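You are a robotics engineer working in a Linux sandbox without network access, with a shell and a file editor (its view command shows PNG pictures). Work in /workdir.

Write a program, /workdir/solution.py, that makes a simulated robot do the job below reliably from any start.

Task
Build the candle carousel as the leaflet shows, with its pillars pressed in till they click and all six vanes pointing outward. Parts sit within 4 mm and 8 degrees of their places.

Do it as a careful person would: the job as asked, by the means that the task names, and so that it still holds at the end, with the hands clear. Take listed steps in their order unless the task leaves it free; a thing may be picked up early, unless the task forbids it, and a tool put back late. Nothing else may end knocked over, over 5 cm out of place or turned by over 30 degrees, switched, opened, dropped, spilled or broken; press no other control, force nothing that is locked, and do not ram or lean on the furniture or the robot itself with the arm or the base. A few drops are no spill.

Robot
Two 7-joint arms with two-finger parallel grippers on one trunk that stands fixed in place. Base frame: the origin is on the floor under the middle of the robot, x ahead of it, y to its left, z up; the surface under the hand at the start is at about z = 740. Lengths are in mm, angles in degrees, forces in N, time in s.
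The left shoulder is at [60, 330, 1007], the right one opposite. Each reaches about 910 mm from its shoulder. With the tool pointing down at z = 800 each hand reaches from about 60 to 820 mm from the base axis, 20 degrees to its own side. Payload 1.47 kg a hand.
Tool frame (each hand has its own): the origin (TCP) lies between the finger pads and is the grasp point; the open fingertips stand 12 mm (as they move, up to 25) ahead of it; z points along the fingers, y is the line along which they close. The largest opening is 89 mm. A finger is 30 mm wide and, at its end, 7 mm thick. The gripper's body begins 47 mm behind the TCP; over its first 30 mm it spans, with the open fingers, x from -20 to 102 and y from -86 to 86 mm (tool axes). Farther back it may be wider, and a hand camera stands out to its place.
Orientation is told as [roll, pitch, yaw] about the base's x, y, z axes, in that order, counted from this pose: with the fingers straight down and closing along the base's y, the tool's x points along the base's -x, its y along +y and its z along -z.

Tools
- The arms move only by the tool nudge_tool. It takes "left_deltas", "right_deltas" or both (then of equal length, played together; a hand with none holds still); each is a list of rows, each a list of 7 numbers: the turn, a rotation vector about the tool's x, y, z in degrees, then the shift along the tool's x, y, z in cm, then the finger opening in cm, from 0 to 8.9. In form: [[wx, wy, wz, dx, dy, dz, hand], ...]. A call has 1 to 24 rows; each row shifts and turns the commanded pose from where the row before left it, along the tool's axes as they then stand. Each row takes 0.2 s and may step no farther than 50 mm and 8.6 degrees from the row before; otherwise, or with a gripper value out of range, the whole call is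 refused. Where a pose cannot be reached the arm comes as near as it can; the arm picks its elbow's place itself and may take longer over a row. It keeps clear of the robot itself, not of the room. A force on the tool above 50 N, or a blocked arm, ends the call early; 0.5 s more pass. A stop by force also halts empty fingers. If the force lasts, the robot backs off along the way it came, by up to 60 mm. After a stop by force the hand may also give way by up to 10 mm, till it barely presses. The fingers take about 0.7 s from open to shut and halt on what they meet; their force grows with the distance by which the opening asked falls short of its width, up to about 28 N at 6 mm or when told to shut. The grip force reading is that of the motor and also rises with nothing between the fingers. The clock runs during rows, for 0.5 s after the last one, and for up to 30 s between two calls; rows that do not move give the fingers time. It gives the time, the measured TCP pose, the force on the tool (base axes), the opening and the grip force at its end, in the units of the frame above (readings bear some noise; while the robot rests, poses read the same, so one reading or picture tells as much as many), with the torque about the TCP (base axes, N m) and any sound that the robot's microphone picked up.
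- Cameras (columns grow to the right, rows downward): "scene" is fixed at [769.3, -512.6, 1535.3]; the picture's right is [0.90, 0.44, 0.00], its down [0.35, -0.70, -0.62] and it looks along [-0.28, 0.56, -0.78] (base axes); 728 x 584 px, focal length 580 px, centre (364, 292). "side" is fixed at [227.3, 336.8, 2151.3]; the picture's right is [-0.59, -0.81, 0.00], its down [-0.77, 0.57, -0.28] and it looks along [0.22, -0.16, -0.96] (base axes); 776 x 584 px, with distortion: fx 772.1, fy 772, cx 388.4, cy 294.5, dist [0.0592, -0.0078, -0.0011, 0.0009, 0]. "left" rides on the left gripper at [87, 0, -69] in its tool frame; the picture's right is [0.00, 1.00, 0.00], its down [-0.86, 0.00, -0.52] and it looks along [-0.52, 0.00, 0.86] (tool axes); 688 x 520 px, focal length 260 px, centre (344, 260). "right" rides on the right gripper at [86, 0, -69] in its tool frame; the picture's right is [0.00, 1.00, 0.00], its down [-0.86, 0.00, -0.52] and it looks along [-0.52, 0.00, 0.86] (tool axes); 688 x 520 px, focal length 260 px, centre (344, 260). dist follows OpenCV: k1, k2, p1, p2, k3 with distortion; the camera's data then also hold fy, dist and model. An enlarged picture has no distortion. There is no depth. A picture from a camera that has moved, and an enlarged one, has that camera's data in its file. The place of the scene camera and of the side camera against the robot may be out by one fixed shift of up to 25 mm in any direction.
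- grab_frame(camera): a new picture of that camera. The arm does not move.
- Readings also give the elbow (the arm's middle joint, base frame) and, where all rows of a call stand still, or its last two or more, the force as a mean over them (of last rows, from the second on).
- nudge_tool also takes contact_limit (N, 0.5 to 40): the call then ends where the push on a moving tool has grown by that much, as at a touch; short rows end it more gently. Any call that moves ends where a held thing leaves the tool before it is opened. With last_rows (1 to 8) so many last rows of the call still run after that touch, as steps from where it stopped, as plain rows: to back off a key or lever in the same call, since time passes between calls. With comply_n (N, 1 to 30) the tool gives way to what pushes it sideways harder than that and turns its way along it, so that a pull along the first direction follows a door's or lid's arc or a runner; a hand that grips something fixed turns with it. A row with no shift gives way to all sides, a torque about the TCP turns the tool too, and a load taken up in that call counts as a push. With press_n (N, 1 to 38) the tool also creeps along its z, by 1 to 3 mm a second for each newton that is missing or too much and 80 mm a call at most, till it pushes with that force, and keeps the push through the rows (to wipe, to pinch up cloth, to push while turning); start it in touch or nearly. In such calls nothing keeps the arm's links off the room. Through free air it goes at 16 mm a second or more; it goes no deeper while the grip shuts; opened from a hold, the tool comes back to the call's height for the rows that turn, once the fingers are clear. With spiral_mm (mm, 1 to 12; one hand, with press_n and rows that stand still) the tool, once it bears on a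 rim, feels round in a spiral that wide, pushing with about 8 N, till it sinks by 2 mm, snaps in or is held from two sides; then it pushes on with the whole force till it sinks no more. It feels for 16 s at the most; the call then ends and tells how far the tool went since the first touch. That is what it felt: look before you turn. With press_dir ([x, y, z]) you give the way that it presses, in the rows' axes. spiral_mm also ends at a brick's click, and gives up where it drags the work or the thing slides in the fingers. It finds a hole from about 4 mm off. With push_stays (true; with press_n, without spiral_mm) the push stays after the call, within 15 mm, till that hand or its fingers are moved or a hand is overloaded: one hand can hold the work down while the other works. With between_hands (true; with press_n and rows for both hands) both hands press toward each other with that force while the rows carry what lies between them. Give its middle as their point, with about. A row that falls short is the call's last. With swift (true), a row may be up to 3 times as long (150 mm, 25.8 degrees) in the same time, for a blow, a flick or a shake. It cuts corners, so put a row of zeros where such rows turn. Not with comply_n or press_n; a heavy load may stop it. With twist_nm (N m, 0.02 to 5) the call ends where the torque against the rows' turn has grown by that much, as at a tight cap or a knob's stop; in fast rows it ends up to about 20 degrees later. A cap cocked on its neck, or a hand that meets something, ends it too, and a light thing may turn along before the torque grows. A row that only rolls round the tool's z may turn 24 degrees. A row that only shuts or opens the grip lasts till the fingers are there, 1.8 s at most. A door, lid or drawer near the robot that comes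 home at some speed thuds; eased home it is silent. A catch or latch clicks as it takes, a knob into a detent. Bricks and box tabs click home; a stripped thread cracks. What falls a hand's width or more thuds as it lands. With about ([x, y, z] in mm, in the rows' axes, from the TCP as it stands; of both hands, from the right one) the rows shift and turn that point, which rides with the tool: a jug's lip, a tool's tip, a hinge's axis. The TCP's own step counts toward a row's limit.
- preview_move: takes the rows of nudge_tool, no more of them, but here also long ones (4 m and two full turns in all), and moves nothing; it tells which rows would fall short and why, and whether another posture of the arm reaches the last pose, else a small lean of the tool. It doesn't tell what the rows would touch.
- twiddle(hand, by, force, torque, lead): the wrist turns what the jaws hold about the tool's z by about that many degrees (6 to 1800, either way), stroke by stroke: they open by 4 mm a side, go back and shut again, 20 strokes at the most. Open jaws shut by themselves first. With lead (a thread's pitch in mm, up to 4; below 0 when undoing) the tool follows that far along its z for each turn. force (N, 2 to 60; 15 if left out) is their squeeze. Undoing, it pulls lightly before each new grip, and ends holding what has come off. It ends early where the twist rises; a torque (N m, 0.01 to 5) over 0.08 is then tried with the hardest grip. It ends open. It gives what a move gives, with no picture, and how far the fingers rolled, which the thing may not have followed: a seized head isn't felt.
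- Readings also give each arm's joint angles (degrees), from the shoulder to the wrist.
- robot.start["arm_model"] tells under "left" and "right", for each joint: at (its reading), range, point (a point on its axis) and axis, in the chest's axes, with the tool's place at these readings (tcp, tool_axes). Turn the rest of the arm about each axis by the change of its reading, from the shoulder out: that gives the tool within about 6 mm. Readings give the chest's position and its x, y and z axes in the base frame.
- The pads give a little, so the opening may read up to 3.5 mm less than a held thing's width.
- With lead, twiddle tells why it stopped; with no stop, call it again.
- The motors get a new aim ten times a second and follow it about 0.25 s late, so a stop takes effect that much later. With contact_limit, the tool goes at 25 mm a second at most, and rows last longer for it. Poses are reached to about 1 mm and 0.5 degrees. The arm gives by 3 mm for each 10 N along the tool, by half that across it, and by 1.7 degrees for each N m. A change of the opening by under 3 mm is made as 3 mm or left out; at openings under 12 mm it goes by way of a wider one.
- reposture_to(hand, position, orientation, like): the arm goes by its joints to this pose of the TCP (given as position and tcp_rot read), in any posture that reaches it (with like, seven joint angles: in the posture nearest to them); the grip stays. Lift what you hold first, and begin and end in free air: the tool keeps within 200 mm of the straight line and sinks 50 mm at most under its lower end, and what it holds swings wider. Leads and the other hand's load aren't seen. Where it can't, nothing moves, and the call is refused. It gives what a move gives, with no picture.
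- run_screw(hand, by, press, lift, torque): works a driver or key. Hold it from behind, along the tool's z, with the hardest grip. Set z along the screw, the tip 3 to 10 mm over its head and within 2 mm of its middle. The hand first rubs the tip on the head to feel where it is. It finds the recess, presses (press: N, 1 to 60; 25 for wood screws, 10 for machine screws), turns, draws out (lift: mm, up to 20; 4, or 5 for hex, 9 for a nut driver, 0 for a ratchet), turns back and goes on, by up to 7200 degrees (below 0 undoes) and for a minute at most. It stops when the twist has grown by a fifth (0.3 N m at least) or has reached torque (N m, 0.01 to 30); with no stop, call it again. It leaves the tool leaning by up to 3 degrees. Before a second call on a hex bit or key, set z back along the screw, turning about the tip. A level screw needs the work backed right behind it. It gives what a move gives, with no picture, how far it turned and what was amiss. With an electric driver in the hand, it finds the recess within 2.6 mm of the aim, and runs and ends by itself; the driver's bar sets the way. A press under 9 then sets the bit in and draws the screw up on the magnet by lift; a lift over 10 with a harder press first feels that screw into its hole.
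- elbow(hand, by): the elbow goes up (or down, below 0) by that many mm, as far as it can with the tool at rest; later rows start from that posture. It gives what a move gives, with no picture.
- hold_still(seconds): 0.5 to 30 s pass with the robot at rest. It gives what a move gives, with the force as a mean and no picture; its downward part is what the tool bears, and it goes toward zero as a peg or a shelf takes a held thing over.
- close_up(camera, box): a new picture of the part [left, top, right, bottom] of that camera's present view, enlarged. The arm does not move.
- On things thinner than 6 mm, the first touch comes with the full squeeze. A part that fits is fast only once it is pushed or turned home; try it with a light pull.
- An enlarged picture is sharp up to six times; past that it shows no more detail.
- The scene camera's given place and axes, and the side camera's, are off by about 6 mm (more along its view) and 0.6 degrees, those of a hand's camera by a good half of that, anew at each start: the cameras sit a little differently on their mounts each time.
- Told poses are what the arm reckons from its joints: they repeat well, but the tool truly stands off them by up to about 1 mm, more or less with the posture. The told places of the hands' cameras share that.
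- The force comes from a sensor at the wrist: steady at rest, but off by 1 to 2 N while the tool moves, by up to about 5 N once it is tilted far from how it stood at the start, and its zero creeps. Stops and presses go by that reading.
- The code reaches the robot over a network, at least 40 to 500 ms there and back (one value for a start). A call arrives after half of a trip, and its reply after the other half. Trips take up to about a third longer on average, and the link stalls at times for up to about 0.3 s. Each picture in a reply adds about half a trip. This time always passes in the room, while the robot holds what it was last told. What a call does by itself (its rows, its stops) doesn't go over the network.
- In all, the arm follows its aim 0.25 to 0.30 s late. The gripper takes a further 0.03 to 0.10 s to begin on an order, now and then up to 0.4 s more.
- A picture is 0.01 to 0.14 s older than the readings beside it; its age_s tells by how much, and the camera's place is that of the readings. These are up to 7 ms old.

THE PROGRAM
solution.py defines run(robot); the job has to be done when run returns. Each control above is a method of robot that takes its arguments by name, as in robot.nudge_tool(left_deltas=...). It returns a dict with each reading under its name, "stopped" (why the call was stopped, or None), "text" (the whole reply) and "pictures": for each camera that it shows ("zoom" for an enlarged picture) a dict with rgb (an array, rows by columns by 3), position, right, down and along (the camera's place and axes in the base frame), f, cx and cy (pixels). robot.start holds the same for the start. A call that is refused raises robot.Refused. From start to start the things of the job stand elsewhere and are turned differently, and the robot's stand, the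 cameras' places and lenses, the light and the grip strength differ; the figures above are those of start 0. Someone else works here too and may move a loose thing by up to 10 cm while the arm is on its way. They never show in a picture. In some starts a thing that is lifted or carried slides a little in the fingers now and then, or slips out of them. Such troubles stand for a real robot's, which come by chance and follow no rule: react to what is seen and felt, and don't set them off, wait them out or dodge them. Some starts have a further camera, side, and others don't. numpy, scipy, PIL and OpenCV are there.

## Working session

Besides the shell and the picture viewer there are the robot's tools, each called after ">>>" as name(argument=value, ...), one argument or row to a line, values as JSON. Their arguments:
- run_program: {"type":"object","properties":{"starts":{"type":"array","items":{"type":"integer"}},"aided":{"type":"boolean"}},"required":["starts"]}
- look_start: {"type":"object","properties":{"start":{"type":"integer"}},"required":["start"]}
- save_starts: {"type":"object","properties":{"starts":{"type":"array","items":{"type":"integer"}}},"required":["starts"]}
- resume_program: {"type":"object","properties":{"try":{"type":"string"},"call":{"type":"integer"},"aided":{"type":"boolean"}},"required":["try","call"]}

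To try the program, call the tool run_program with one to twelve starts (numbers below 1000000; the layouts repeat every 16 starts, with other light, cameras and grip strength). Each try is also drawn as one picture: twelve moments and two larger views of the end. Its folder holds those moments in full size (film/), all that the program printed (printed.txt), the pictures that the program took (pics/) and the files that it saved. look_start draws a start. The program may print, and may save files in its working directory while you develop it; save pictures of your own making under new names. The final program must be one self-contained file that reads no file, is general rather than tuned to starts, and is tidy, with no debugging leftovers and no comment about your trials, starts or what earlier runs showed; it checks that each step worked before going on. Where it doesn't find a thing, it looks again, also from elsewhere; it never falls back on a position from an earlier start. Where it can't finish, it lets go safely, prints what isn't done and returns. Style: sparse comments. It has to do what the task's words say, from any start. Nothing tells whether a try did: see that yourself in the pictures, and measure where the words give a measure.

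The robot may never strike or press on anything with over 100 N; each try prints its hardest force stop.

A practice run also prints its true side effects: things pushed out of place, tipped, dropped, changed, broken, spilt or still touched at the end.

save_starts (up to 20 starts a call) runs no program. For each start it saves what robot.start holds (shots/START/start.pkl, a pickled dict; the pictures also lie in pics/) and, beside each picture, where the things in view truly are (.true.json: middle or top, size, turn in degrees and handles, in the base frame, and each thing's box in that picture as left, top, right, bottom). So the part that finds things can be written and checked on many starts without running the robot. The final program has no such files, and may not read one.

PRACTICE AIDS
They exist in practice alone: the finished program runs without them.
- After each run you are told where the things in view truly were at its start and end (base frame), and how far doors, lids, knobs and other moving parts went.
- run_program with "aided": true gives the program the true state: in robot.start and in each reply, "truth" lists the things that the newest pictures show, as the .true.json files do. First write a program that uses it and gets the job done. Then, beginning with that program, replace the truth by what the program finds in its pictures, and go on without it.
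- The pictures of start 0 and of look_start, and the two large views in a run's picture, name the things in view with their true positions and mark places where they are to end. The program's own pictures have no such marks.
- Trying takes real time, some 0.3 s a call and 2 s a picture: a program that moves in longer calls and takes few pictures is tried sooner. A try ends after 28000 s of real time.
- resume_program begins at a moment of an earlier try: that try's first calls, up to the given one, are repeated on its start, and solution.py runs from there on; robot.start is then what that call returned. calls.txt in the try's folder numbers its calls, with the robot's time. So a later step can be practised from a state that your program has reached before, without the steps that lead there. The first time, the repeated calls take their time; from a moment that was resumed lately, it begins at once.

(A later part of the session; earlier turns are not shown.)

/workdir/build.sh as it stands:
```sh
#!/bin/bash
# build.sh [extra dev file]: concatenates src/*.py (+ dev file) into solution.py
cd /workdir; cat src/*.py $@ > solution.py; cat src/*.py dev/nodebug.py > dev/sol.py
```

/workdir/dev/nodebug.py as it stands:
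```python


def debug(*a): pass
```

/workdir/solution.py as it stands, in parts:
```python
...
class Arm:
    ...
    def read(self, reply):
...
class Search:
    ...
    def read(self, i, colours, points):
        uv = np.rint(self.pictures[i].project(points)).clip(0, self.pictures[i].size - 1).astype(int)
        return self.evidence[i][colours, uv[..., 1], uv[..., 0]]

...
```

```bash
cd /workdir && cat src/50_arm.py src/80_grasps.py src/85_steps.py
```

```text
# ---------------------------------------------------------------- moving an arm

class Arm:
    def __init__(self, robot, side, world):
        self.robot, self.side, self.world = robot, side, world
        self.kin = Kinematics(robot.start["arm_model"][side], robot.start["chest position"], robot.start["chest axes"])
        self.lens, self.tint = np.eye(4), None
        self.other, self.held, self.grasp, self.hold = None, None, None, None
        self.read(robot.start)
        self.opening = min(self.width, 88.0)
        self.troubles = []

    @property
    def home(self):
        left = [min(self.world.low[0] + 300, 620), self.world.high[1] - 170, 1110, 0, -12, 100]
        return tool_pose(left if self.side == "left" else [360, -600, 1110, 0, -8, -100])

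    def read(self, reply):
        self.tool = pose(Rotation.from_euler("xyz", reply[self.side + "_tcp_rot"], degrees=True).as_matrix() @ DOWN,
                         reply[self.side + "_position"])
        self.width, self.joints = reply[self.side + "_grip_width"], np.array(reply[self.side + "_joint angles"])
        self.force = np.array(reply[self.side + "_force"])
        if self.held:
            self.held.pose = self.tool @ self.hold
        return reply

    def rows(self, way):
        steps = inv(way[:-1]) @ way[1:]
        return np.c_[rotvec(steps[:, :3, :3]), steps[:, :3, 3] / 10, np.full(len(steps), self.opening / 10)].tolist()

    def nudge(self, rows, **options):
        for i in range(0, len(rows), 24):
            reply = self.read(self.robot.nudge_tool(**{self.side + "_deltas": rows[i:i + 24]}, **options))
            self.check_grip(reply)
            if reply["stopped"] or any("out of reach" in key for key in reply):
                break
        return reply

    def check_grip(self, reply):
        if self.held and self.opening == 0 and ("left the tool" in (reply["stopped"] or "") or self.width < 0.4 * self.grasp.width):
            lost, self.held.hand, self.held = self.held, None, None
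            raise Missing(lost, "the %s slipped out of the fingers" % lost.shape.name)

    def settle(self):
        self.check_grip(self.read(self.robot.hold_still(seconds=0.5)))

    def fingers(self, opening):
        self.opening = float(np.clip(opening, 0, 88))
        return self.nudge(self.rows(np.array([self.tool] * 2)))

    def glide(self, *goals, step=30.0, **options):
        """Straight lines from where the tool is, with a step for each; the reply says whether a touch ended them."""
        points = np.array([coordinates(tool) for tool in (self.tool, *goals)])
        points[:, 5] = np.unwrap(points[:, 5], period=360)
        return self.nudge(self.rows(through(points, step)), **options)

    def balls(self, tools):
        """The centres of a row of balls from the fingers to the elbow."""
        _, _, elbow, wrist = self.kin.best(tools)
        return np.stack([backed(tools, d)[:, :3, 3] for d in (5, 110, 215, 275)] + [wrist + (elbow - wrist) * s for s in (0, 0.3, 0.6, 1)], 1)

    def link_gaps(self, tools, things, other, hands_meet=False):
        """The least gap of wrist and forearm from the things, and of the arm from the other, whose tool is at `other`."""
        mine, theirs = self.balls(tools), self.other.balls(other[None])[0]
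        radii = np.array([-200 if hands_meet else 40] + [75] * 7)
        gap = (self.world.distance(mine[:, 2:-1], things, 130) - (48, 52, 65, 65, 65)).min(1)
        return np.minimum(gap, (norm(mine[:, :, None] - theirs, axis=-1) - radii - radii[:, None]).min((1, 2)))

    def margins(self, way):
        world, things = self.world, self.world.standing()
        gap = np.minimum(world.gaps(way, self.opening or self.width, things), self.link_gaps(way, things, self.other.tool))
        if self.held:
            gap = np.minimum(gap, world.distance(apply(way @ self.hold, self.held.shape.sparse), things).min(1))
        return gap

    def way_out(self, tool):
        """The best straight shift from a tight place to one with room all round."""
        if self.margins(tool[None])[0] > 18:
            return np.zeros(3)
        slanted = unit(polar(np.repeat((0.25, 0.6, 1.5), 8), np.arange(24) * 45.0, 1))
        shifts = np.r_[[Z, -tool[:3, 2]], slanted][:, None] * np.array([4, 9, 15, 22, 30, 39, 49, 60, 72, 85, 100, 116, 134])[:, None]
        tools = shifted(tool, shifts.reshape(-1, 3))
        gaps = np.where(np.isfinite(self.kin.best(tools)[0]), self.margins(tools), -20).reshape(shifts.shape[:2])
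        cost = np.cumsum(0.3 + 20 * np.exp(-gaps / 2), 1) + np.maximum(21 - gaps, 0) * 1.5 + 1 - unit(shifts)[..., 2]
        return shifts.reshape(-1, 3)[cost.argmin()]

    def ways(self, goal):
        """The ways that the arm can follow, as lists of coordinates, the short, low and easy ones first."""
        start, options, costs = coordinates(self.tool), [], []
        a, into = start + np.r_[self.way_out(self.tool), 0, 0, 0], np.r_[self.way_out(goal), 0, 0, 0]
        for extra in (0, 360, -360):
            b = coordinates(goal) + into
            b[5] = a[5] + wrapped(b[5] - a[5]) + extra
            for lift, s, t, upright_turn in grid((-1, 0, 30, 65, 105, 150, 200), (0, 0.3), (0, 0.3), (0, 1)) if abs(b[5] - a[5]) < 380 else ():
                via = np.array([a + (b - a) * s, b + (a - b) * t])
                if lift >= 0:
                    via[:, 2] = max(a[2], b[2]) + lift
                if upright_turn:
                    via[:, 3:] = (*a[3:5] * 0.3, a[5]), (*b[3:5] * 0.3, b[5])
                if lift >= 0 or s == t == 0:
                    options.append([start, a, *via, b, b - into])
                    costs.append(abs(b[5] - a[5]) + 0.5 * lift - s - t + upright_turn * (2 + norm(a[3:5]) + norm(b[3:5])))
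        n = 30 + int(apart(self.tool, goal)[0] / 25)
        q, stray = self.kin.track(np.array([resampled(through(points, 14), n) for points in options]), self.joints)
        points = self.kin.forward(q[:, -1])[1]
        room, bend = np.minimum(q - self.kin.low, self.kin.high - q).min(-1), q[..., 3]
        stretch = np.minimum(np.minimum(bend[:, 0], bend[:, -1]), 58) - bend.min(1)
        costs += 4 * np.maximum(0, self.kin.swivel(points[:, 3], points[:, 5]) - 25) + 6 * np.maximum(0, 20 - room[:, -1])
        costs += 3 * np.maximum(0, np.abs(q[:, -1, 4]) - 80) + 12 * np.maximum(stretch, 0)
        return [options[i] for i in np.argsort(costs) if stray[i] < 20 and room[i].min() > min(3, room[i, 0] - 1)]

    def free(self, points, margin):
        """Whether the way keeps the margin, which it may give up near its two ends."""
        way = through(points, 15.0)
        if self.margins(way[1::4] if len(way) > 8 else way).min() < min(margin, self.margins(way[[0, -1]]).min()) - 1.5:
            return False
        gap = self.margins(way)
        gone = np.r_[0, np.cumsum(np.add(*apart(way[:-1], way[1:])))]
        return np.all(gap >= np.minimum(margin, np.minimum(gap[0] + 0.1 * gone, gap[-1] + 0.1 * (gone[-1] - gone)) - 1.5))

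    def route(self, goal):
        options, refused, fast = self.ways(goal), [], 36.0 if self.held else 46.0
        for margin in (20, 10):
            for i, points in enumerate(options):
                if len(refused) < 6 and i not in refused and self.free(points[1:-1], margin):
                    way = through(points, (12, fast, fast, fast, 10))
                    if not any("fall short" in key for key in self.robot.preview_move(**{self.side + "_deltas": self.rows(thinned(way, 25))})):
                        return way
                    refused.append(i)
        return None

    def raise_elbow(self):
        points = self.kin.forward(self.joints)[1]
        strain, _, elbow, _ = self.kin.best(self.tool[None])
        if np.isfinite(strain[0]) and self.kin.swivel(points[3], points[5]) > 14 and elbow[0, 2] > points[3, 2] + 3:
            self.check_grip(self.read(self.robot.elbow(hand=self.side, by=float(elbow[0, 2] - points[3, 2] + 3))))

    def follow(self, way):
        """Plays the way, with a pause to raise the elbow wherever it would swing out to the wall."""
        rows = self.rows(way)
        while rows:
            elbows = self.kin.forward(self.kin.track(way[None, -len(rows):], self.joints)[0][0])[1][:, 3]
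            close = self.world.from_wall(elbows) < 140
            n = max(2, close.argmax()) if close.any() else 24
            reply, rows = self.nudge(rows[:n]), rows[n:]
            if reply["stopped"]:
                raise Setback("the %s hand was stopped: %s" % (self.side, reply["stopped"]))
            if any("out of reach" in key for key in reply):
                return
            if close.any():
                self.raise_elbow()

    def unwind(self, yaw):
        """Goes by the joints to the natural posture, high over this hand's side of the table."""
        place, here = np.array([max(self.world.low[0] + 70, 430), 170 * np.sign(self.home[1, 3]), 1060]), coordinates(self.tool)
        for lean, extra in grid((0, 1), (0, 60, -60)):
            way = self.route(tool_pose(np.r_[place, here[3:5] * lean, here[5] + extra]))
            if way is not None:
                self.follow(way)
                break
        for extra in (0, 45, -45, 90, -90, 180) if self.tool[2, 3] > 1000 else ():
            goal = tool_pose(np.r_[place, 0, 0, yaw + extra])
            if self.kin.best(goal[None])[0][0] < 1.5:
                try:
                    return self.check_grip(self.read(self.robot.reposture_to(
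                        hand=self.side, position=place.tolist(), like=self.kin.natural(goal).tolist(),
                        orientation=Rotation.from_matrix(goal[:3, :3] @ DOWN).as_euler("xyz", degrees=True).tolist())))
                except self.robot.Refused:
                    continue

    def travel(self, goal):
        unwound = False
        for _ in range(4):
            self.raise_elbow()
            twisted = abs(self.joints[4]) > 110 and self.joints[5] < 0 and not self.held and not unwound
            way = None if twisted else self.route(goal)
            if way is not None:
                self.follow(way)
                if max(apart(self.tool, goal)) < 4:
                    return
                debug("short", self.side, self.joints.round(), coordinates(self.tool).round(), coordinates(goal).round())
            elif not unwound:
                debug("unwind", self.side, self.joints.round(), coordinates(self.tool).round(), coordinates(goal).round())
                self.unwind(coordinates(goal)[5])
                unwound = True
            else:
                break
        self.troubles.append(goal)
        raise Setback("no free way for the %s hand" % self.side)

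    def park(self):
        if max(apart(self.tool, self.home)) > 12:
            self.travel(self.home)


# ---------------------------------------------------------------- choosing grasps

Grasp = namedtuple("Grasp", "arm tool width cost")
Route = namedtuple("Route", "cost first second meeting seat", defaults=[None] * 4)
NO_ROUTE = Route(np.inf)
HOVER = 45.0
APPROACH = np.array([0.0, 10, 22, 34, HOVER])


def opening_for(width, letting_go=False):
    return np.maximum(width + (4.5 if letting_go else 9.0), 14.0)


def cheapest(routes):
    return min([NO_ROUTE, *routes], key=lambda route: route.cost)


def round_pinch(width, low, high, anchors, cost=0.0):
    return np.eye(4), width, np.outer(np.linspace(low, high, 12), Z), np.outer(anchors, Z), cost


class Grasps:
    """Tool poses in a shape's frame, a row for each kind and a column for each turn about its axis.

    A pinch is a frame whose y axis the fingers close along, the width there, the points that the pads can touch,
    the points to aim at and an extra cost. In its seat, the shape may be turned by any multiple of `period` columns.
    """

    def __init__(self, shape, *pinches, period=1):
        self.shape, self.period = shape, period
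        found = [self.pinched(*pinch) for pinch in pinches]
        tools, self.widths, self.costs = map(np.concatenate, zip(*found))
        self.pinch = np.repeat(np.arange(len(found)), [len(entry[0]) for entry in found])
        _, self.typical, self.attitude = np.unique(tools[:, :3, :3].round(2) + 0, axis=0, return_index=True, return_inverse=True)
        self.tools = upright(np.zeros(3), np.arange(0, 360, 360 if shape is VANE else 15)) @ tools[:, None]

    def pinched(self, frame, width, patch, anchors, extra):
        shape, end = self.shape, tip(width)
        anchor, slant, flip, depth, side = grid(range(len(anchors)), [*range(0, 360, 15), -7, 7], (0, 180)[:1 + (shape is VANE)],
                                                (2.5, 5, 8, 12, 18), (-11, -7, -3, 0, 3, 7, 11) if width == 12 or shape is TOADSTOOL else (-8, 0, 8)).T
        tools = frame @ pose(turn(Y, slant) @ DOWN @ turn(Z, flip), anchors[anchor.astype(int)]) @ pose(p=np.c_[side, 0 * side, depth - end])
        on_pad = apply(inv(tools) @ frame, patch)
        inner = np.minimum(15.5 - np.abs(on_pad[..., 0]), 20 - np.abs(on_pad[..., 2] - end + 20))
        shares = (inner > 0) / ((inner > 0).sum(1, keepdims=True) + 1e-9)
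        centre = np.einsum("nk,nkj->nj", shares, on_pad)
        spread = np.sqrt(np.sum(shares * np.sum((on_pad - centre[:, None]) ** 2, 2), 1))
        cost = extra + 5 * np.exp(-inner.max(1) / 4) + 3 * np.exp(-spread / 1.6) + (centre[:, 0] / 12) ** 2
        cost += (norm(apply(inv(tools), shape.middle) - centre, axis=1) / 70) ** 2
        keep = np.flatnonzero((inner.max(1) > 3) & (spread > 0.9))
        for opening, back, points, least in [(width + 1.6, 0, shape.sparse, 0.3), (width + 1.6, 0, shape.cloud[::2], 0.3)] + [
                (opening_for(width), back, shape.sparse, 2) for back in APPROACH[1:]]:
            keep = keep[box_distance(gripper_boxes(opening), apply(inv(backed(tools[keep], back)), points)).min(1) > least]
        opening = opening_for(width)
        keep = keep[shape.distance(apply(backed(tools[keep], tip(opening) - end), gripper_points(opening)), 3.0).min(1) > 1.5]
        keep = keep[cost[keep] < cost[keep].min() + 4]
        return tools[keep], np.full(len(keep), width), cost[keep]


@cache
def grasps_of(shape):
    post_points = grid((-5, -2.5, 0, 2.5, 5), [0], np.arange(1.5, 20, 2))
    blade_points = np.array([(x, 0, y * (4 + 0.25 * x)) for x in range(12, 67, 4) for y in (-0.9, -0.45, 0, 0.45, 0.9)])
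    pinches = {
        TURNTABLE: [round_pinch(5.0, 70, 144, (85, 110, 130)), round_pinch(14.0, 14, 60, (35, 50), 1)],
        TOADSTOOL: [round_pinch(24.0, 23.8, 29.3, [26]), round_pinch(15.0, 0, 5, [2], 1.5)],
        PILLAR: [round_pinch(16.0, 92, 105, [98]), round_pinch(14.4, 34, 56, [45], 0.7), round_pinch(16.0, 0, 14, [7], 1)],
        PLATE: [round_pinch(24.0, 8, 22, [13, 15])],
        CANDLE: [round_pinch(13.8, 1, 67, (10, 30, 45, 58))],
        HUB: [round_pinch(18.0, 12, 29, (18, 22))],
        VANE: [(np.eye(4), 12.0, post_points, np.outer((9, 14), Z), 0),
               (BLADE @ upright(np.zeros(3), 90.0), 12.0, apply(inv(BLADE @ upright(np.zeros(3), 90.0)), post_points[:, (1, 0, 2)]), np.outer((9.7, 7.7), Z), 0.5),
               (BLADE @ pose(turn(X, 90.0)), 2.0, blade_points, np.array([(32, 0, 0), (48, 0, 0), (58, 0, 0), (52, 0, 8), (52, 0, -8)]), 1.5)],
    }[shape]
    return Grasps(shape, *pinches, period=6 if shape is PLATE else 1)


def slant_of_view(tools, point):
    return between(point - apply(tools, EYE), -Z)


def strain_of(arm, tools, point, easy_lean=35.0, least=6.0):
    """How awkward tool poses are to reach and to look from; inf where they are out of the question."""
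    lean, cost = between(tools[:, :3, 2], -Z), np.full(len(tools), np.inf)
    slant, ok = slant_of_view(tools, point), lean < 2.1 * easy_lean
    if ok.any():
        cost[ok] = arm.kin.best(tools[ok], least)[0]
    for trouble in arm.troubles:
        distance, angle = apart(tools, trouble)
        cost += 6 * np.exp(-(distance / 70) ** 2 - (angle / 35) ** 2)
    return cost + (lean / easy_lean) ** 2 + (np.maximum(slant - 1.6 * easy_lean, 0) / 13) ** 2 + (np.maximum(25 - slant, 0) / 20) ** 2


def tightness(gap):
    return np.where(gap > 0.3, 8 * np.exp(-np.abs(gap) / 2.6), np.inf)


def crowding_of(arm, tools, opening, things, rise, point):
    """The cost of what stands near the gripper as it comes along its axis and rises with the part, or hides the point."""
    cost, ok = np.zeros(len(tools)), np.arange(len(tools))
    for way, slack in ((tools, 0), (backed(tools, 14), 0), (shifted(tools, rise / 2 * Z), 0), (backed(tools, 32), 1),
                       (backed(tools, HOVER), 3), (shifted(tools, rise * Z), 2)):
        cost[ok] = np.maximum(cost[ok], tightness(arm.world.gaps(way[ok], opening, things, 12.0) - slack))
        ok = ok[np.isfinite(cost[ok])]
        if not len(ok):
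            return cost
    way = np.concatenate([tools[ok], backed(tools[ok], HOVER), shifted(tools[ok], rise * Z)])
    gap = arm.link_gaps(way, things, arm.other.home)
    cost[ok] += (np.where(gap > 12, 2 * np.exp(-np.abs(gap) / 20), np.inf) + 0.15 * arm.kin.best(way)[0]).reshape(3, -1).sum(0)
    eyes, shares = apply(tools[ok], EYE)[:, None] + rise * Z, np.linspace(0.05, 0.8, 24)
    sight = arm.world.distance(eyes + (point + rise / 2 * Z - eyes) * shares[:, None], things, 12.0) / shares
    cost[ok] += 3 * ramp(sight.min(1), 14, 2)
    return cost


class Costs:
    """What each grasp costs an arm to take a part where it is, or to leave it at a seat.

    The costs are estimates from the fingertips alone, till they are settled.
    """

    def __init__(self, arm, part, seat=None, rise=25.0, phantoms=()):
        self.arm, self.rise, self.grasps = arm, rise, grasps_of(part.shape)
        at, grasps = part.pose if seat is None else seat, self.grasps
        self.things = [t for t in (*arm.world.standing(part), *phantoms) if norm(t.middle - at[:3, 3]) < t.shape.radius + 700]
        self.tools, self.openings = at @ grasps.tools, opening_for(grasps.widths, seat is not None)
        typical = self.tools[grasps.typical]
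        self.middle = apply(at, part.shape.middle)
        self.values = 0.8 + strain_of(arm, typical.reshape(-1, 4, 4), self.middle, least=-15).reshape(typical.shape[:2])[grasps.attitude]
        near = [t for t in self.things if norm(t.middle - self.middle) < t.shape.radius + part.shape.radius + 30]
        for opening in np.unique(self.openings):
            ok = np.isfinite(self.values) & (self.openings == opening)[:, None]
            tips = grid((-15.4, 15.4), (-opening / 2 - 7, -opening / 2, opening / 2, opening / 2 + 7), [tip(opening)])
            self.values[ok] += tightness(arm.world.distance(apply(self.tools[ok], tips), near, 12.0).min(1, initial=12))
        self.known = np.isinf(self.values)

    def settle(self, rows, columns):
        rows, columns = np.unique(np.array([rows, columns], int), axis=1)
        for opening in np.unique(self.openings[rows]):
            new = ~self.known[rows, columns] & (self.openings[rows] == opening)
            at = rows[new], columns[new]
            if new.any():
                self.values[at] = strain_of(self.arm, self.tools[at], self.middle) + crowding_of(self.arm, self.tools[at], opening, self.things, self.rise, self.middle)
                self.known[at] = True

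    def twins(self):
        """For each grasp, the column of the cheapest one that seats the part in the same way."""
        rows, period = len(self.values), self.grasps.period
        best = self.values.reshape(rows, -1, period).argmin(1) * period + np.arange(period)
        return np.tile(best, self.values.shape[1] // period)

    def usable(self, most, rounds=4):
        """For each pinch, a spread of grasps that are known to be free."""
        grasps, rng, found = self.grasps, np.random.default_rng(0), []
        for pinch in np.unique(grasps.pinch):
            rows = np.flatnonzero(grasps.pinch == pinch)
            for _ in range(rounds):
                columns = self.values[rows].argmin(1)
                total = grasps.costs[rows] + self.values[rows, columns] + 4 * rng.random(len(rows))
                some = np.argsort(np.where(self.known[rows, columns], np.inf, total))[:2 * most]
                self.settle(rows[some], columns[some])
            values = np.where(self.known, self.values, np.inf)[rows]
            total, attitude = grasps.costs[rows] + values.min(1), grasps.attitude[rows]
            crowd = ((attitude[:, None] == attitude) & (total[:, None] > total)).sum(1)
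            found += [Grasp(self.arm, grasps.tools[rows[i], values[i].argmin()], grasps.widths[rows[i]], total[i])
                      for i in np.argsort(total + 0.7 * crowd)[:most] if np.isfinite(total[i])]
        return found


def direct(pick, place, limit):
    """The cheapest grasp with which one hand both takes the part and seats it."""
    grasps = pick.grasps
    for rounds in range(100):
        twins = place.twins()
        total = grasps.costs[:, None] + pick.values + np.take_along_axis(place.values, twins, 1)
        doubt = 0.04 * rounds * (~pick.known + 1.0 * ~np.take_along_axis(place.known, twins, 1))
        rows, columns = np.unravel_index(np.argsort(total + doubt, axis=None)[:60], total.shape)
        i, k = rows[0], columns[0]
        if total[i, k] >= limit:
            break
        if pick.known[i, k] and place.known[i, twins[i, k]]:
            return Route(total[i, k], Grasp(pick.arm, grasps.tools[i, k], grasps.widths[i], total[i, k]))
        pick.settle(rows, columns)
        free = np.isfinite(pick.values[rows, columns])
        place.settle(rows[free], twins[rows, columns][free])
    return NO_ROUTE


def hands_gap(mine, my_opening, theirs, their_opening, dense=False):
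    return box_distance(gripper_boxes(my_opening), apply(inv(mine) @ theirs, gripper_points(their_opening, dense))).min(-1)


def clear_of_each_other(one, two):
    """The least gap between two grippers on one part, as each opens and draws back."""
    gaps = []
    for a, b in ((one, two), (two, one)):
        way = backed(a.tool, APPROACH)
        for opening, tools in ((opening_for(a.width), way), (a.width, way[:1])):
            gaps += [*hands_gap(tools, opening, b.tool, b.width, True), *hands_gap(b.tool, b.width, tools, opening, True)]
    return min(gaps)


def meeting(shape, giver, taker, world):
    """The cost of the best pose in the air for passing the part, and that pose."""
    turns = pose(Rotation.random(1500, random_state=0).as_matrix())
    turns = turns @ pose(p=-shape.middle)
    gives, takes = (turns @ grasp.tool for grasp in (giver, taker))
    lean = sum((between(t[:, :3, 2], -Z) / 50) ** 2 - 2 * t[:, 1, 2] * -np.sign(g.arm.home[1, 3]) for t, g in ((gives, giver), (takes, taker)))
    turns = turns[np.argsort(lean)[:70]]
    spots = grid(max(world.low[0] + 110, 400) + np.array([0, 90]), (-150, 0, 150), world.table + np.array([130, 210, 290]))
    risk = (spots[:, 2] - world.table) / 120 + 2 * (norm((spots - world.all(BASE)[0].middle)[:, :2], axis=1) < 150)
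    poses, things = shifted(turns[None], spots[:, None]).reshape(-1, 4, 4), world.standing()
    cost = np.repeat(risk, len(turns)) + sum(strain_of(g.arm, poses @ g.tool, apply(poses, shape.middle), 55.0) for g in (giver, taker))
    for i in np.argsort(cost)[:min(60, np.isfinite(cost).sum())]:
        ways = [backed(poses[i] @ g.tool, np.array([0.0, 110])) for g in (giver, taker)]
        if all(np.isfinite(g.arm.kin.best(way)[0]).all() and world.gaps(way, 35.0, things).min() > 20
               and g.arm.link_gaps(way, things, other[0], True).min() > 5 for g, way, other in zip((giver, taker), ways, ways[::-1])):
            return cost[i], poses[i]
    return np.inf, None


def handover(givers, place, world):
    """The cheapest way for the other hand to take the part over and seat it."""
    grasps, best = place.grasps, NO_ROUTE
    turns = upright(np.zeros(3), np.arange(0, grasps.tools.shape[1], max(grasps.period, 3)) * 15.0)
    takers = [grasp._replace(tool=twist @ grasp.tool) for grasp in place.usable(30) for twist in turns]
    pairs = []
    for giver in givers:
        for width in np.unique(grasps.widths):
            some = [t for t in takers if t.width == width and t.tool[:3, 2] @ giver.tool[:3, 2] < 0.05]
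            if some:
                tools = np.array([t.tool for t in some])
                gaps = np.minimum(hands_gap(giver.tool, giver.width, tools, opening_for(width)), hands_gap(tools, opening_for(width), giver.tool, giver.width))
                pairs += [(giver.cost + t.cost + (between(t.tool[:3, 2], giver.tool[:3, 2]) / 75) ** 2 + 9 * np.exp(-gap / 4), giver, t)
                          for t, gap in zip(some, gaps) if gap > 4]
    tried = []
    for _, giver, taker in sorted(pairs, key=lambda pair: pair[0])[:300]:
        relation = inv(giver.tool) @ taker.tool
        if len(tried) < (4 if best.first else 14) and all(apart(relation, other)[1] > 25 for other in tried):
            gap = clear_of_each_other(giver, taker)
            if gap > 3:
                tried.append(relation)
                cost, at = meeting(grasps.shape, giver, taker, world)
                best = cheapest([best, Route(5 + giver.cost + taker.cost + 0.5 * cost + 9 * np.exp(-gap / 4), giver, taker, at)])
    return best


# ---------------------------------------------------------------- the leaflet's steps

# A shape, the shape that it sits on, its seats there, and how far it goes down from the first touch.
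Step = namedtuple("Step", "shape parent seats depth")
STEPS = [
    Step(TURNTABLE, BASE, [pose(p=2 * Z)], 14.0),
    Step(TOADSTOOL, TURNTABLE, pose(p=polar(29, TOADSTOOL_ANGLES, 12)), 8.7),
    Step(PILLAR, BASE, pose(p=polar(PILLAR_RING, PILLAR_ANGLES)), 12.0),
    Step(PLATE, BASE, [pose(p=105 * Z)], 42.0),
    Step(CANDLE, BASE, pose(p=polar(CUP_RING, CUP_ANGLES)), 16.0),
    Step(HUB, BASE, [pose(p=135 * Z)], 12.0),
    Step(VANE, HUB, upright(polar(30, VANE_ANGLES, 12), VANE_ANGLES), 10.7),
]
STEP_OF = {step.shape: step for step in STEPS}
```

```bash
cd /workdir && cat src/88_eyes.py src/70_fit.py dev/rec.py
```

```text
# ---------------------------------------------------------------- keeping the picture of the table up to date

class Eyes:
    def __init__(self, arms, world):
        self.arms, self.world, self.base = arms, world, None
        self.cameras = {arm: Camera(arm) for arm in arms}

    def snap(self, arm, *things, border=10.0):
        return self.cameras[arm].snap(np.concatenate([apply(t.pose, t.shape.sparse) for t in things]), border)

    def views(self, point, distance, radius, count, arm=None, varied=False):
        """Pictures of a place from several sides, by default with the hand on that side."""
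        pictures = []
        for hand in [arm] if arm else sorted(self.arms, key=lambda a: norm(a.kin.shoulder - point)):
            if hand.held or hand.other.held:
                continue
            hand.other.park()
            hand.opening = 88.0
            for i in range(count):
                try:
                    self.cameras[hand].go_to_view(point, distance + 90 * varied * (i % 2), pictures, varied)
                except Setback:
                    continue
                pictures.append(self.cameras[hand].snap(point + polar(radius, np.arange(0, 360, 30.0))))
            if len(pictures) >= min(2, count):
                break
        return pictures

    def overview(self, shift):
        world, pictures = self.world, []
        for arm, side in zip(self.arms, (1, -1)):
            arm.opening = 88.0
            arm.travel(tool_pose([400 + shift, 200 * side, 1080 + shift, 0, -10, 10 * side]))
            pictures.append(self.cameras[arm].whole())
        world.low, world.high = Plan(pictures, world.table).bounds()
        plan = Plan(pictures, world.table + BOARD_TOP)
        for shape in (BASE, BOARD, BOARD, LEAFLET):
            thing = (Plan(pictures, world.table) if shape is LEAFLET else plan).place(shape, world)
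            if thing.quality > (1.3 if shape is BASE else 0.4):
                world.things.append(thing)
        if not world.all(BASE):
            raise Setback("the base was not seen")
        self.base = world.all(BASE)[0]
        return pictures

    def survey(self, shift=0.0):
        """Finds the base, the boards and the leaflet, calibrates the cameras on the base and finds the parts."""
        world = self.world
        world.things = []
        wide, close, areas = self.overview(shift), [], []
        boards = sorted(world.all(BOARD), key=lambda board: -board.middle[1])
        unknown = [Thing(CLUTTER, board.pose) for board in boards]
        world.things += unknown
        for arm, own, board in zip(self.arms, wide, boards + [None] * 2):
            close += self.views(self.base.pose[:3, 3], 230, 120, 5, arm, varied=True)
            if board:
                areas.append((board.middle, [own] + self.views(board.middle, 430, 235, 3)))
        world.things = world.standing(*unknown)
        calibrate(self.base, close, world)
        self.height = self.base.pose[2, 3]
        everything = [picture for _, pictures in areas for picture in pictures]
        world.low, world.high = Plan(wide + everything, world.table).bounds()
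        for thing in world.all(BOARD, LEAFLET):
            fit([thing], everything, world, (10, 10, 0.1), (0.01, 0.01, 4), 10)
        for picture in everything:
            register(picture, world.all(BASE, BOARD), world)
        for shape in (PLATE, TURNTABLE, HUB, CANDLE, TOADSTOOL, PILLAR, VANE):
            for centre, pictures in areas[::-1] if shape in (PILLAR, VANE) else areas:
                if self.lacking(shape):
                    Search(shape, pictures, world).find(self.lacking(shape), centre[:2], 320)

    def lacking(self, shape):
        return sum(len(step.seats) for step in STEPS if step.shape is shape) - len(self.world.all(shape))

    def hunt(self, shape, near=None):
        """Looks for lacking parts, first round the place where one was last seen and then all over the table."""
        world = self.world
        spots = grid(world.low[0] + np.array([140, 400]), np.linspace(world.low[1] + 170, world.high[1] - 150, 4), [world.table])
        spots = sorted(spots, key=lambda spot: norm(spot - (self.base.middle if near is None else near)))
        for i, spot in enumerate(spots if near is None else [np.r_[near[:2], world.table + BOARD_TOP]] * 2 + spots):
            if self.lacking(shape):
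                close = near is not None and i == 0
                pictures = self.views(spot, 330 if close else 430, 160 if close else 240, 2 if close else 3)
                for picture in pictures:
                    register(picture, world.all(BASE, BOARD), world)
                if pictures:
                    Search(shape, pictures, world).find(self.lacking(shape), spot[:2], 260, 0.6)

    def follow_carousel(self, pictures):
        """Brings the base and all that sits on it into line with the pictures; says whether they were found there."""
        world, base = self.world, self.base
        base.pose = upright((*base.pose[:2, 3], self.height), heading(base.pose[:3, 0]))
        rotors = [t for t in world.all(TURNTABLE) + world.all(HUB) if t.parent]
        for rotor in rotors:
            rotor.seat = upright(STEP_OF[rotor.shape].seats[0][:3, 3], heading(rotor.seat[:3, 0]))
        world.arrange(base)
        before = base.pose
        fixed = [t for t in world.family(base) if t.parent not in rotors]
        quality = refit(fixed, pictures, world, (1.5, 1.5, 0.6), (0.15, 0.15, 1.0), base.pose, 0.55, 4)
        debug("carousel", quality, (inv(before) @ base.pose)[:3, 3], rotvec((inv(before) @ base.pose)[:3, :3]))
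        if quality < 0.35:
            base.pose = before
        world.arrange(base)
        for rotor in rotors[-1:] if quality >= 0.35 else ():
            before = rotor.pose
            align_rotor(rotor, pictures, world)
            world.arrange(rotor)
            play = (2.5, 2.5, 2.0) if rotor.shape is HUB else (1.0, 1.0, 2.0)
            q = fit([rotor], pictures, world, (0.6, 0.6, 0.4), play, 2.5, rotor.pose @ pose(p=(12 if rotor.shape is HUB else -5) * Z))
            debug(rotor.shape.name, q, (inv(before) @ rotor.pose)[:3, 3], rotvec((inv(before) @ rotor.pose)[:3, :3]))
            rotor.seat = inv(base.pose) @ rotor.pose
            world.arrange(rotor)
        return quality >= 0.35

    def find_carousel(self, arm):
        """Looks for the base afresh from high above where it stood."""
        world, base, camera = self.world, self.base, self.cameras[arm]
        pictures = []
        for _ in range(2):
            camera.go_to_view(base.pose[:3, 3], 430, pictures)
            pictures.append(camera.snap(base.middle + polar(230, np.arange(0, 360, 30.0))))
        things, world.things = world.things, world.all(BOARD)
        found = Plan(pictures, self.height).place(BASE, world)
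        world.things = things
        if found.quality > 1:
            base.pose = upright((*found.pose[:2, 3], self.height), heading(base.pose[:3, 0]))
            world.arrange(base)
            align_holes(base, pictures, world, 9)
            world.arrange(base)
            refit(world.family(base), pictures, world, (4, 4, 0.3), (0.05, 0.05, 10), base.pose)
        if not self.follow_carousel(pictures):
            raise Setback("the base was not found again")

    def follow_held(self, arm, picture):
        """Measures how the part lies in the fingers."""
        part = arm.held
        down = turn(arm.tool[:3, 1], angle_about(arm.tool[:3, 1], arm.tool[:3, 2], -Z))
        frame = pose(down @ arm.tool[:3, :3], apply(arm.tool, (tip(arm.width) - 8) * Z))
        quality = refit([part], [picture], self.world, (0.8, 0.35, 1.2), (0.7, 2.0, 1.0), frame, tries=12, wider=np.array([1.8, 2, 4, 2, 4, 3]))
        change = inv(frame) @ part.pose @ inv(arm.tool @ arm.hold) @ frame
        debug("held", quality, change[:3, 3], rotvec(change[:3, :3]))
        if quality > 0.45:
            arm.hold = inv(arm.tool) @ part.pose
        part.pose = arm.tool @ arm.hold
        return quality > 0.45


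# ---------------------------------------------------------------- fitting shapes to the edges in pictures

def outline(thing, picture, others, most=260):
    """The visible edge points of a thing: their rows in its shape, and which of them lie on its silhouette."""
    shape = thing.shape
    view = unit(apply(inv(thing.pose), picture.camera[:3, 3]) - shape.edges[:, 0])
    one, two = np.sum(shape.edges[:, 2] * view, 1), np.sum(shape.edges[:, 3] * view, 1)
    rim = one * two < 0
    rows = np.flatnonzero((rim | shape.crease & (np.minimum(one, two) > 0.12)) & (np.abs(np.sum(shape.edges[:, 1] * view, 1)) < 0.95))
    rows = np.r_[thinned(rows[~shape.mouth[rows]], most), rows[shape.mouth[rows]]]
    rows = rows[picture.sees(apply(thing.pose, shape.edges[rows, 0] + np.outer(shape.mouth[rows], Z)), [thing] + others)]
    return rows, rim[rows]


class Matches:
    """For each outline point, the likeliest edge across it within about `reach` mm."""
    STEPS = np.arange(-12, 13)

    def __init__(self, thing, picture, rows, rim, reach):
        edges, r, eye = thing.shape.edges[rows], thing.pose[:3, :3], picture.camera[:3, 3]
        self.picture, self.rim, self.mouth, self.local = picture, rim, thing.shape.mouth[rows], edges[:, 0]
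        self.points, tangent = apply(thing.pose, edges[:, 0]), edges[:, 1] @ r.T
        self.normals = unit(np.cross(tangent, self.points - eye))
        outward = np.where(self.mouth[:, None], np.cross(edges[:, 1], Z), edges[:, 2] + edges[:, 3]) @ r.T
        self.normals *= np.sign(np.sum(self.normals * outward, 1) + 1e-9)[:, None]
        uv = picture.project(self.points)
        along = unit(picture.project(self.points + 0.1 * tangent) - uv)
        self.across = along[:, ::-1] * (1, -1)
        scale = np.sum((picture.project(self.points + 0.1 * self.normals) - uv) * self.across, 1) * 10
        self.across *= np.sign(scale)[:, None]
        self.pixel = 1 / np.abs(scale)
        width = np.maximum(reach / self.pixel, 1.3)
        step = np.maximum(width / 5, 0.6)
        line = uv[:, None] + self.across[:, None] * (self.STEPS * step[:, None])[..., None]
        level = int(np.clip(np.log2(np.median(step)) + 0.5, 0, 3))
        values = np.mean([sample(picture.blurred(level), line + along[:, None] * s * 2 ** level) for s in (-1.2, 0, 1.2)], 0)
        slope = norm(values[:, 2:] - values[:, :-2], axis=2) / (values[:, 1:-1].mean(2) + 25) / (2 * step[:, None]) * 2 ** level
        middle = slope[:, 1:-1]
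        worth = np.where((middle >= slope[:, :-2]) & (middle > slope[:, 2:]), middle ** 2 / (middle ** 2 + 0.045 ** 2), 0)
        inward = line[:, 2:-2] - self.across[:, None] * 2.5 * 1.5 ** level
        worth *= np.where(rim[:, None], 0.25 + 0.75 * picture.likeness(thing.shape.edge_colours[rows][:, None], inward), 0.6)
        grey = values.max(2)
        worth *= np.where(self.mouth[:, None], 1.7 * np.clip(2.5 - 2.5 * grey[:, :-4] / (grey[:, 4:] + 1), 0, 1), 1)
        i, k = np.arange(len(rows)), (worth * np.exp(-0.5 * (self.STEPS[2:-2] * (step / width)[:, None]) ** 2)).argmax(1)
        low, top, high = slope[i, k], slope[i, k + 1], slope[i, k + 2]
        shift = (self.STEPS[k + 2] + np.clip(0.5 * (low - high) / np.minimum(low - 2 * top + high, -1e-9), -1, 1)) * step
        self.uv, self.error, self.worth = uv + self.across * shift[:, None], shift * self.pixel, worth[i, k]
        self.weight = self.worth / (1 + (shift / (0.6 * width)) ** 2) ** 2 * np.where(self.mouth, 2, 1)


def fit(things, pictures, world, shift, tilt, reach=2.0, frame=None, guess=0):
    """Moves the things as one to suit the pictures and returns the share of their outline that was found.

    `shift` and `tilt` are the expected errors along and about the axes of `frame`; `guess` is the start, in units of these.
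    """
    frame = pose(p=things[0].middle) if frame is None else frame
    spread = np.r_[np.broadcast_to(shift, 3), np.radians(np.broadcast_to(tilt, 3))]
    starts, x = [inv(frame) @ thing.pose for thing in things], guess * spread

    def move():
        for thing, start in zip(things, starts):
            thing.pose = frame @ pose(spin(np.degrees(x[3:])), x[:3]) @ start

    move()
    for i in range(int(np.log(reach / 0.35) / 0.33) + 4):
        near = max(reach * 0.72 ** i, 0.35)
        if i % 2 == 0:
            seen = [(t, p, *outline(t, p, [o for o in world.things if o is not t])) for t in things for p in pictures]
        found = [Matches(*entry, near) for entry in seen if len(entry[2]) > 5]
        # The seventh unknown lets all outlines seem a little too wide or too narrow.
        normal, pull = np.diag(np.r_[spread, 0.25] ** -2), np.r_[-x / spread ** 2, 0]
        for m in found:
            rates = np.c_[m.normals @ frame[:3, :3], np.cross(m.points - apply(frame, x[:3]), m.normals) @ frame[:3, :3], m.rim]
            weight = m.weight * 30 / max(len(rates), 80) / (0.15 ** 2 + (0.5 * m.pixel) ** 2 + (0.15 * near) ** 2)
            normal += (rates.T * weight) @ rates
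            pull += (rates.T * weight) @ m.error
        x += np.linalg.solve(normal, pull)[:6]
        move()
    hits = [(np.minimum(m.worth / 0.5, 1) * np.exp(-0.5 * (m.error / np.hypot(0.45, 0.9 * m.pixel)) ** 2))[m.rim | m.mouth] for m in found]
    return sum(h.sum() for h in hits) / max(sum(map(len, hits)), 25)


def refit(things, pictures, world, shift, tilt, frame=None, good=0.7, tries=8, wider=3.0):
    """Like fit, but while the outline is not found well it starts anew, with errors that many times as wide."""
    frame = pose(p=things[0].middle) if frame is None else frame
    starts, rng = [thing.pose for thing in things], np.random.default_rng(2)
    best = fit(things, pictures, world, shift, tilt, 2.0, frame), [thing.pose for thing in things]
    wide = np.r_[np.broadcast_to(shift, 3), np.broadcast_to(tilt, 3)] * wider
    for i in range(tries):
        if best[0] < good:
            for thing, start in zip(things, starts):
                thing.pose = start
            quality = fit(things, pictures, world, wide[:3], wide[3:], 4.0, frame, rng.normal(size=6) * 0.8 * (i > 0)) - 0.1
            if quality > best[0]:
                best = quality, [thing.pose for thing in things]
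    for thing, at in zip(things, best[1]):
        thing.pose = at
    return best[0]


def register(picture, anchors, world):
    """Corrects the place from which a picture was taken by things whose poses are known."""
    poses = [thing.pose for thing in anchors]
    if fit(anchors, [picture], world, 0.8, 0.3, 3.0, picture.camera) > 0.4:
        picture.told = poses[0] @ inv(anchors[0].pose) @ picture.told
    for thing, at in zip(anchors, poses):
        thing.pose = at


def align_holes(thing, pictures, world, shift=0.0):
    """Turns a thing about its own axis, and shifts it in its plane, till its holes lie on black spots."""
    shape, steps = thing.shape, np.arange(-shift, shift + 0.1, 1.5)
    holes = np.array([at for at in shape.holes if all(norm((at - t.seat[:3, 3])[:2]) > 2 for t in world.things if t.parent is thing)])
    if not len(holes):
        return
    half = 180 / shape.order if len(holes) == len(shape.holes) else 180
    moves = grid(steps, steps, [0], np.arange(-half, half, 1.0))
    poses, dark = thing.pose @ upright(moves[:, :3], moves[:, 3]), 0
    for picture in pictures:
        grey, blur = np.log(picture.blurred(0).max(2) + 4), 1.2 * picture.f / norm(thing.middle - picture.camera[:3, 3])
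        before = hulls(t for t in world.things if t.middle[2] > thing.middle[2] + 10 and t.parent is not thing)
        face = np.median(sample(grey, picture.project(apply(poses[::7], holes))))
        spots = ramp(face - grey, 0.35, 0.9) * (1 - (picture.cover(before) | picture.fingers))
        dark = dark + sample(cv2.GaussianBlur(np.float32(spots), (0, 0), blur), picture.project(apply(poses, holes)).reshape(len(steps) ** 2, -1, 2)).reshape(len(poses), -1).sum(1)
    if dark.max() > 0.4:
        thing.pose = poses[np.argmax(dark * (1 - 0.2 * np.abs(moves[:, 3]) / 180))]


def align_rotor(rotor, pictures, world):
    """Turns a rotor till its holes and its load cover just those parts of its face that lack its colour."""
    disc, family, angles = rotor.shape.pieces[0], world.family(rotor), np.arange(-180, 180, 2.0)
    marks = [apply(rotor.pose, at + polar(4.3, np.arange(0, 360, 45.0))) for at in rotor.shape.holes] + hulls(family[1:])
    before = [t for t in world.things if t not in family and t.middle[2] > apply(rotor.pose, disc.high)[2] and t.shape is not TURNTABLE]
    turns, scores = rotor.pose @ upright(np.zeros(3), angles) @ inv(rotor.pose), np.zeros(len(angles))
    for picture in pictures:
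        face = picture.cover([apply(rotor.pose, disc.vertices[disc.vertices[:, 2] > 6])]) > picture.cover(hulls(before) + hulls([rotor])[1:]) | picture.fingers
        signs = 1 - 2 * picture.likeness()[disc.colour][face]
        scores += [signs @ picture.cover([apply(t, points) for points in marks])[face] for t in turns]
    rotor.pose = turns[np.argmax(scores - 0.25 * np.ptp(scores) * np.minimum(np.abs(angles) / 60, 1))] @ rotor.pose


def calibrate(base, pictures, world):
    """Finds how the hand cameras truly sit, and with them the base's place, from views of the base."""
    arms = list({picture.arm: None for picture in pictures})
    for reach in (3.0, 1.0):
        found = []
        for picture in pictures:
            copy, others = Thing(BASE, base.pose), World()
            align_holes(copy, [picture], others, 18 * (reach > 1))
            if fit([copy], [picture], others, (reach, reach, 6), (0.7, 0.7, 2), reach) > 0.45:
                if found:
                    copy.pose = copy.pose @ upright(np.zeros(3), -90 * np.round(angle_about(Z, first, copy.pose[:3, 0]) / 90))
                else:
                    first = copy.pose[:3, 0]
                found.append(Matches(copy, picture, *outline(copy, picture, []), 0.4))

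        def lens(x, arm):
            own = x[4 + 6 * arms.index(arm):][:6]
            return pose(spin(own[3:]), own[:3])

        def errors(x):
            rows = [(x[2:3] - TABLE_Z - BASE_TOP) / 2, x[4:] / np.tile([4, 4, 4, 0.4, 0.4, 0.4], len(arms))]
            for m in found:
                uv = m.picture.project(apply(upright(x[:3], x[3]), m.local), m.picture.told @ lens(x, m.picture.arm))
                rows.append(np.sum((uv - m.uv) * m.across, 1) * m.pixel * np.sqrt(m.weight) * (np.abs(m.local[:, 2] + 1) < 1.5) * 2)
            return np.concatenate(rows)

        if any(sum(m.picture.arm is arm for m in found) < 3 for arm in arms):
            raise Setback("too few good views of the base")
        x = least_squares(errors, np.r_[base.pose[:3, 3], heading(first), np.zeros(6 * len(arms))], loss="soft_l1").x
        base.pose = upright(x[:3], x[3])
        for arm in arms:
            arm.lens = lens(x, arm)
    return x, errors(x)[13:].std() / 2


import pickle, time, traceback
np.set_printoptions(suppress=True, precision=1, linewidth=200)
SHOTS, LINES, JOB, LOG = [], [], [], []
_init = Picture.__init__
def _rec(self, shot, arm):
    _init(self, shot, arm)
    self.n = len(SHOTS)
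    SHOTS.append(dict(shot={k: v for k, v in shot.items() if k != "rgb"}, side=arm.side, tool=arm.tool, width=arm.width, tag="", other=(arm.other.tool, arm.other.width), before=state(), lens=arm.lens, tint=arm.tint))
Picture.__init__ = _rec
def state():
    if not JOB: return None
    th = JOB[0].world.things
    return [(t.shape.name, t.pose, th.index(t.parent) if t.parent in th else None, t.seat, t.hand and t.hand.side) for t in th]
def debug(*a):
    clock = next((e[2]["clock"] for e in LOG[::-1] if "clock" in e[2]), 0)
    LINES.append("%6.1f c%d p%d " % (clock, len(LOG), len(SHOTS) - 1) + " ".join("%.2f" % x if isinstance(x, (float, np.floating)) else str(x) for x in a))
    if SHOTS and a[0] in ("pick", "held", "check", "take", "carousel", "turntable", "hub") or SHOTS and "after" not in SHOTS[-1]: SHOTS[-1]["after"] = state()
_print = print
def print(*a):
    debug("!!", *a); _print(LINES[-1])

class Log:
    def __init__(s, robot):
        s.r, s.start, s.Refused = robot, robot.start, robot.Refused
    def __getattr__(s, n):
        f = getattr(s.r, n)
        def g(**kw):
            r = f(**kw)
            LOG.append((n, kw, {k: v for k, v in r.items() if k not in ("pictures", "truth") and (k != "text" or n == "preview_move")}, r.get("truth") if r.get("pictures") else None))
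            if r.get("heard"): debug("heard", r["heard"])
            if r.get("stopped") and "as was asked" not in r["stopped"]: debug("STOP", r["stopped"][:90])
            return r
        return g
_jinit = Job.__init__
def _job(self, robot):
    _jinit(self, robot); JOB.append(self)
Job.__init__ = _job
def run(robot):
    try: main(Log(robot))
    except Exception: _print(traceback.format_exc()[-1200:])
    finally:
        _print("cpu %.0f calls %d pics %d" % (time.process_time(), len(LOG), len(SHOTS)))
        open("debug.txt", "w").write("\n".join(LINES) + "\n")
        w = JOB[0].world
        pickle.dump(dict(shots=SHOTS, log=LOG, end=state(), bounds=(w.low, w.high), lens={a.side: a.lens for a in JOB[0].arms}, start={k: v for k, v in robot.start.items() if k != "pictures"}), open("rec.pkl", "wb"))
def main(robot):
    Job(robot).build()
```

```bash
cd /workdir && ./build.sh dev/rec.py && python -c "import ast;ast.parse(open('solution.py').read())" && df -h /workdir | tail -1 && du -sh runs
```

```text
/dev/vda        252G  2.4G   79G   3% /
729M	runs
```

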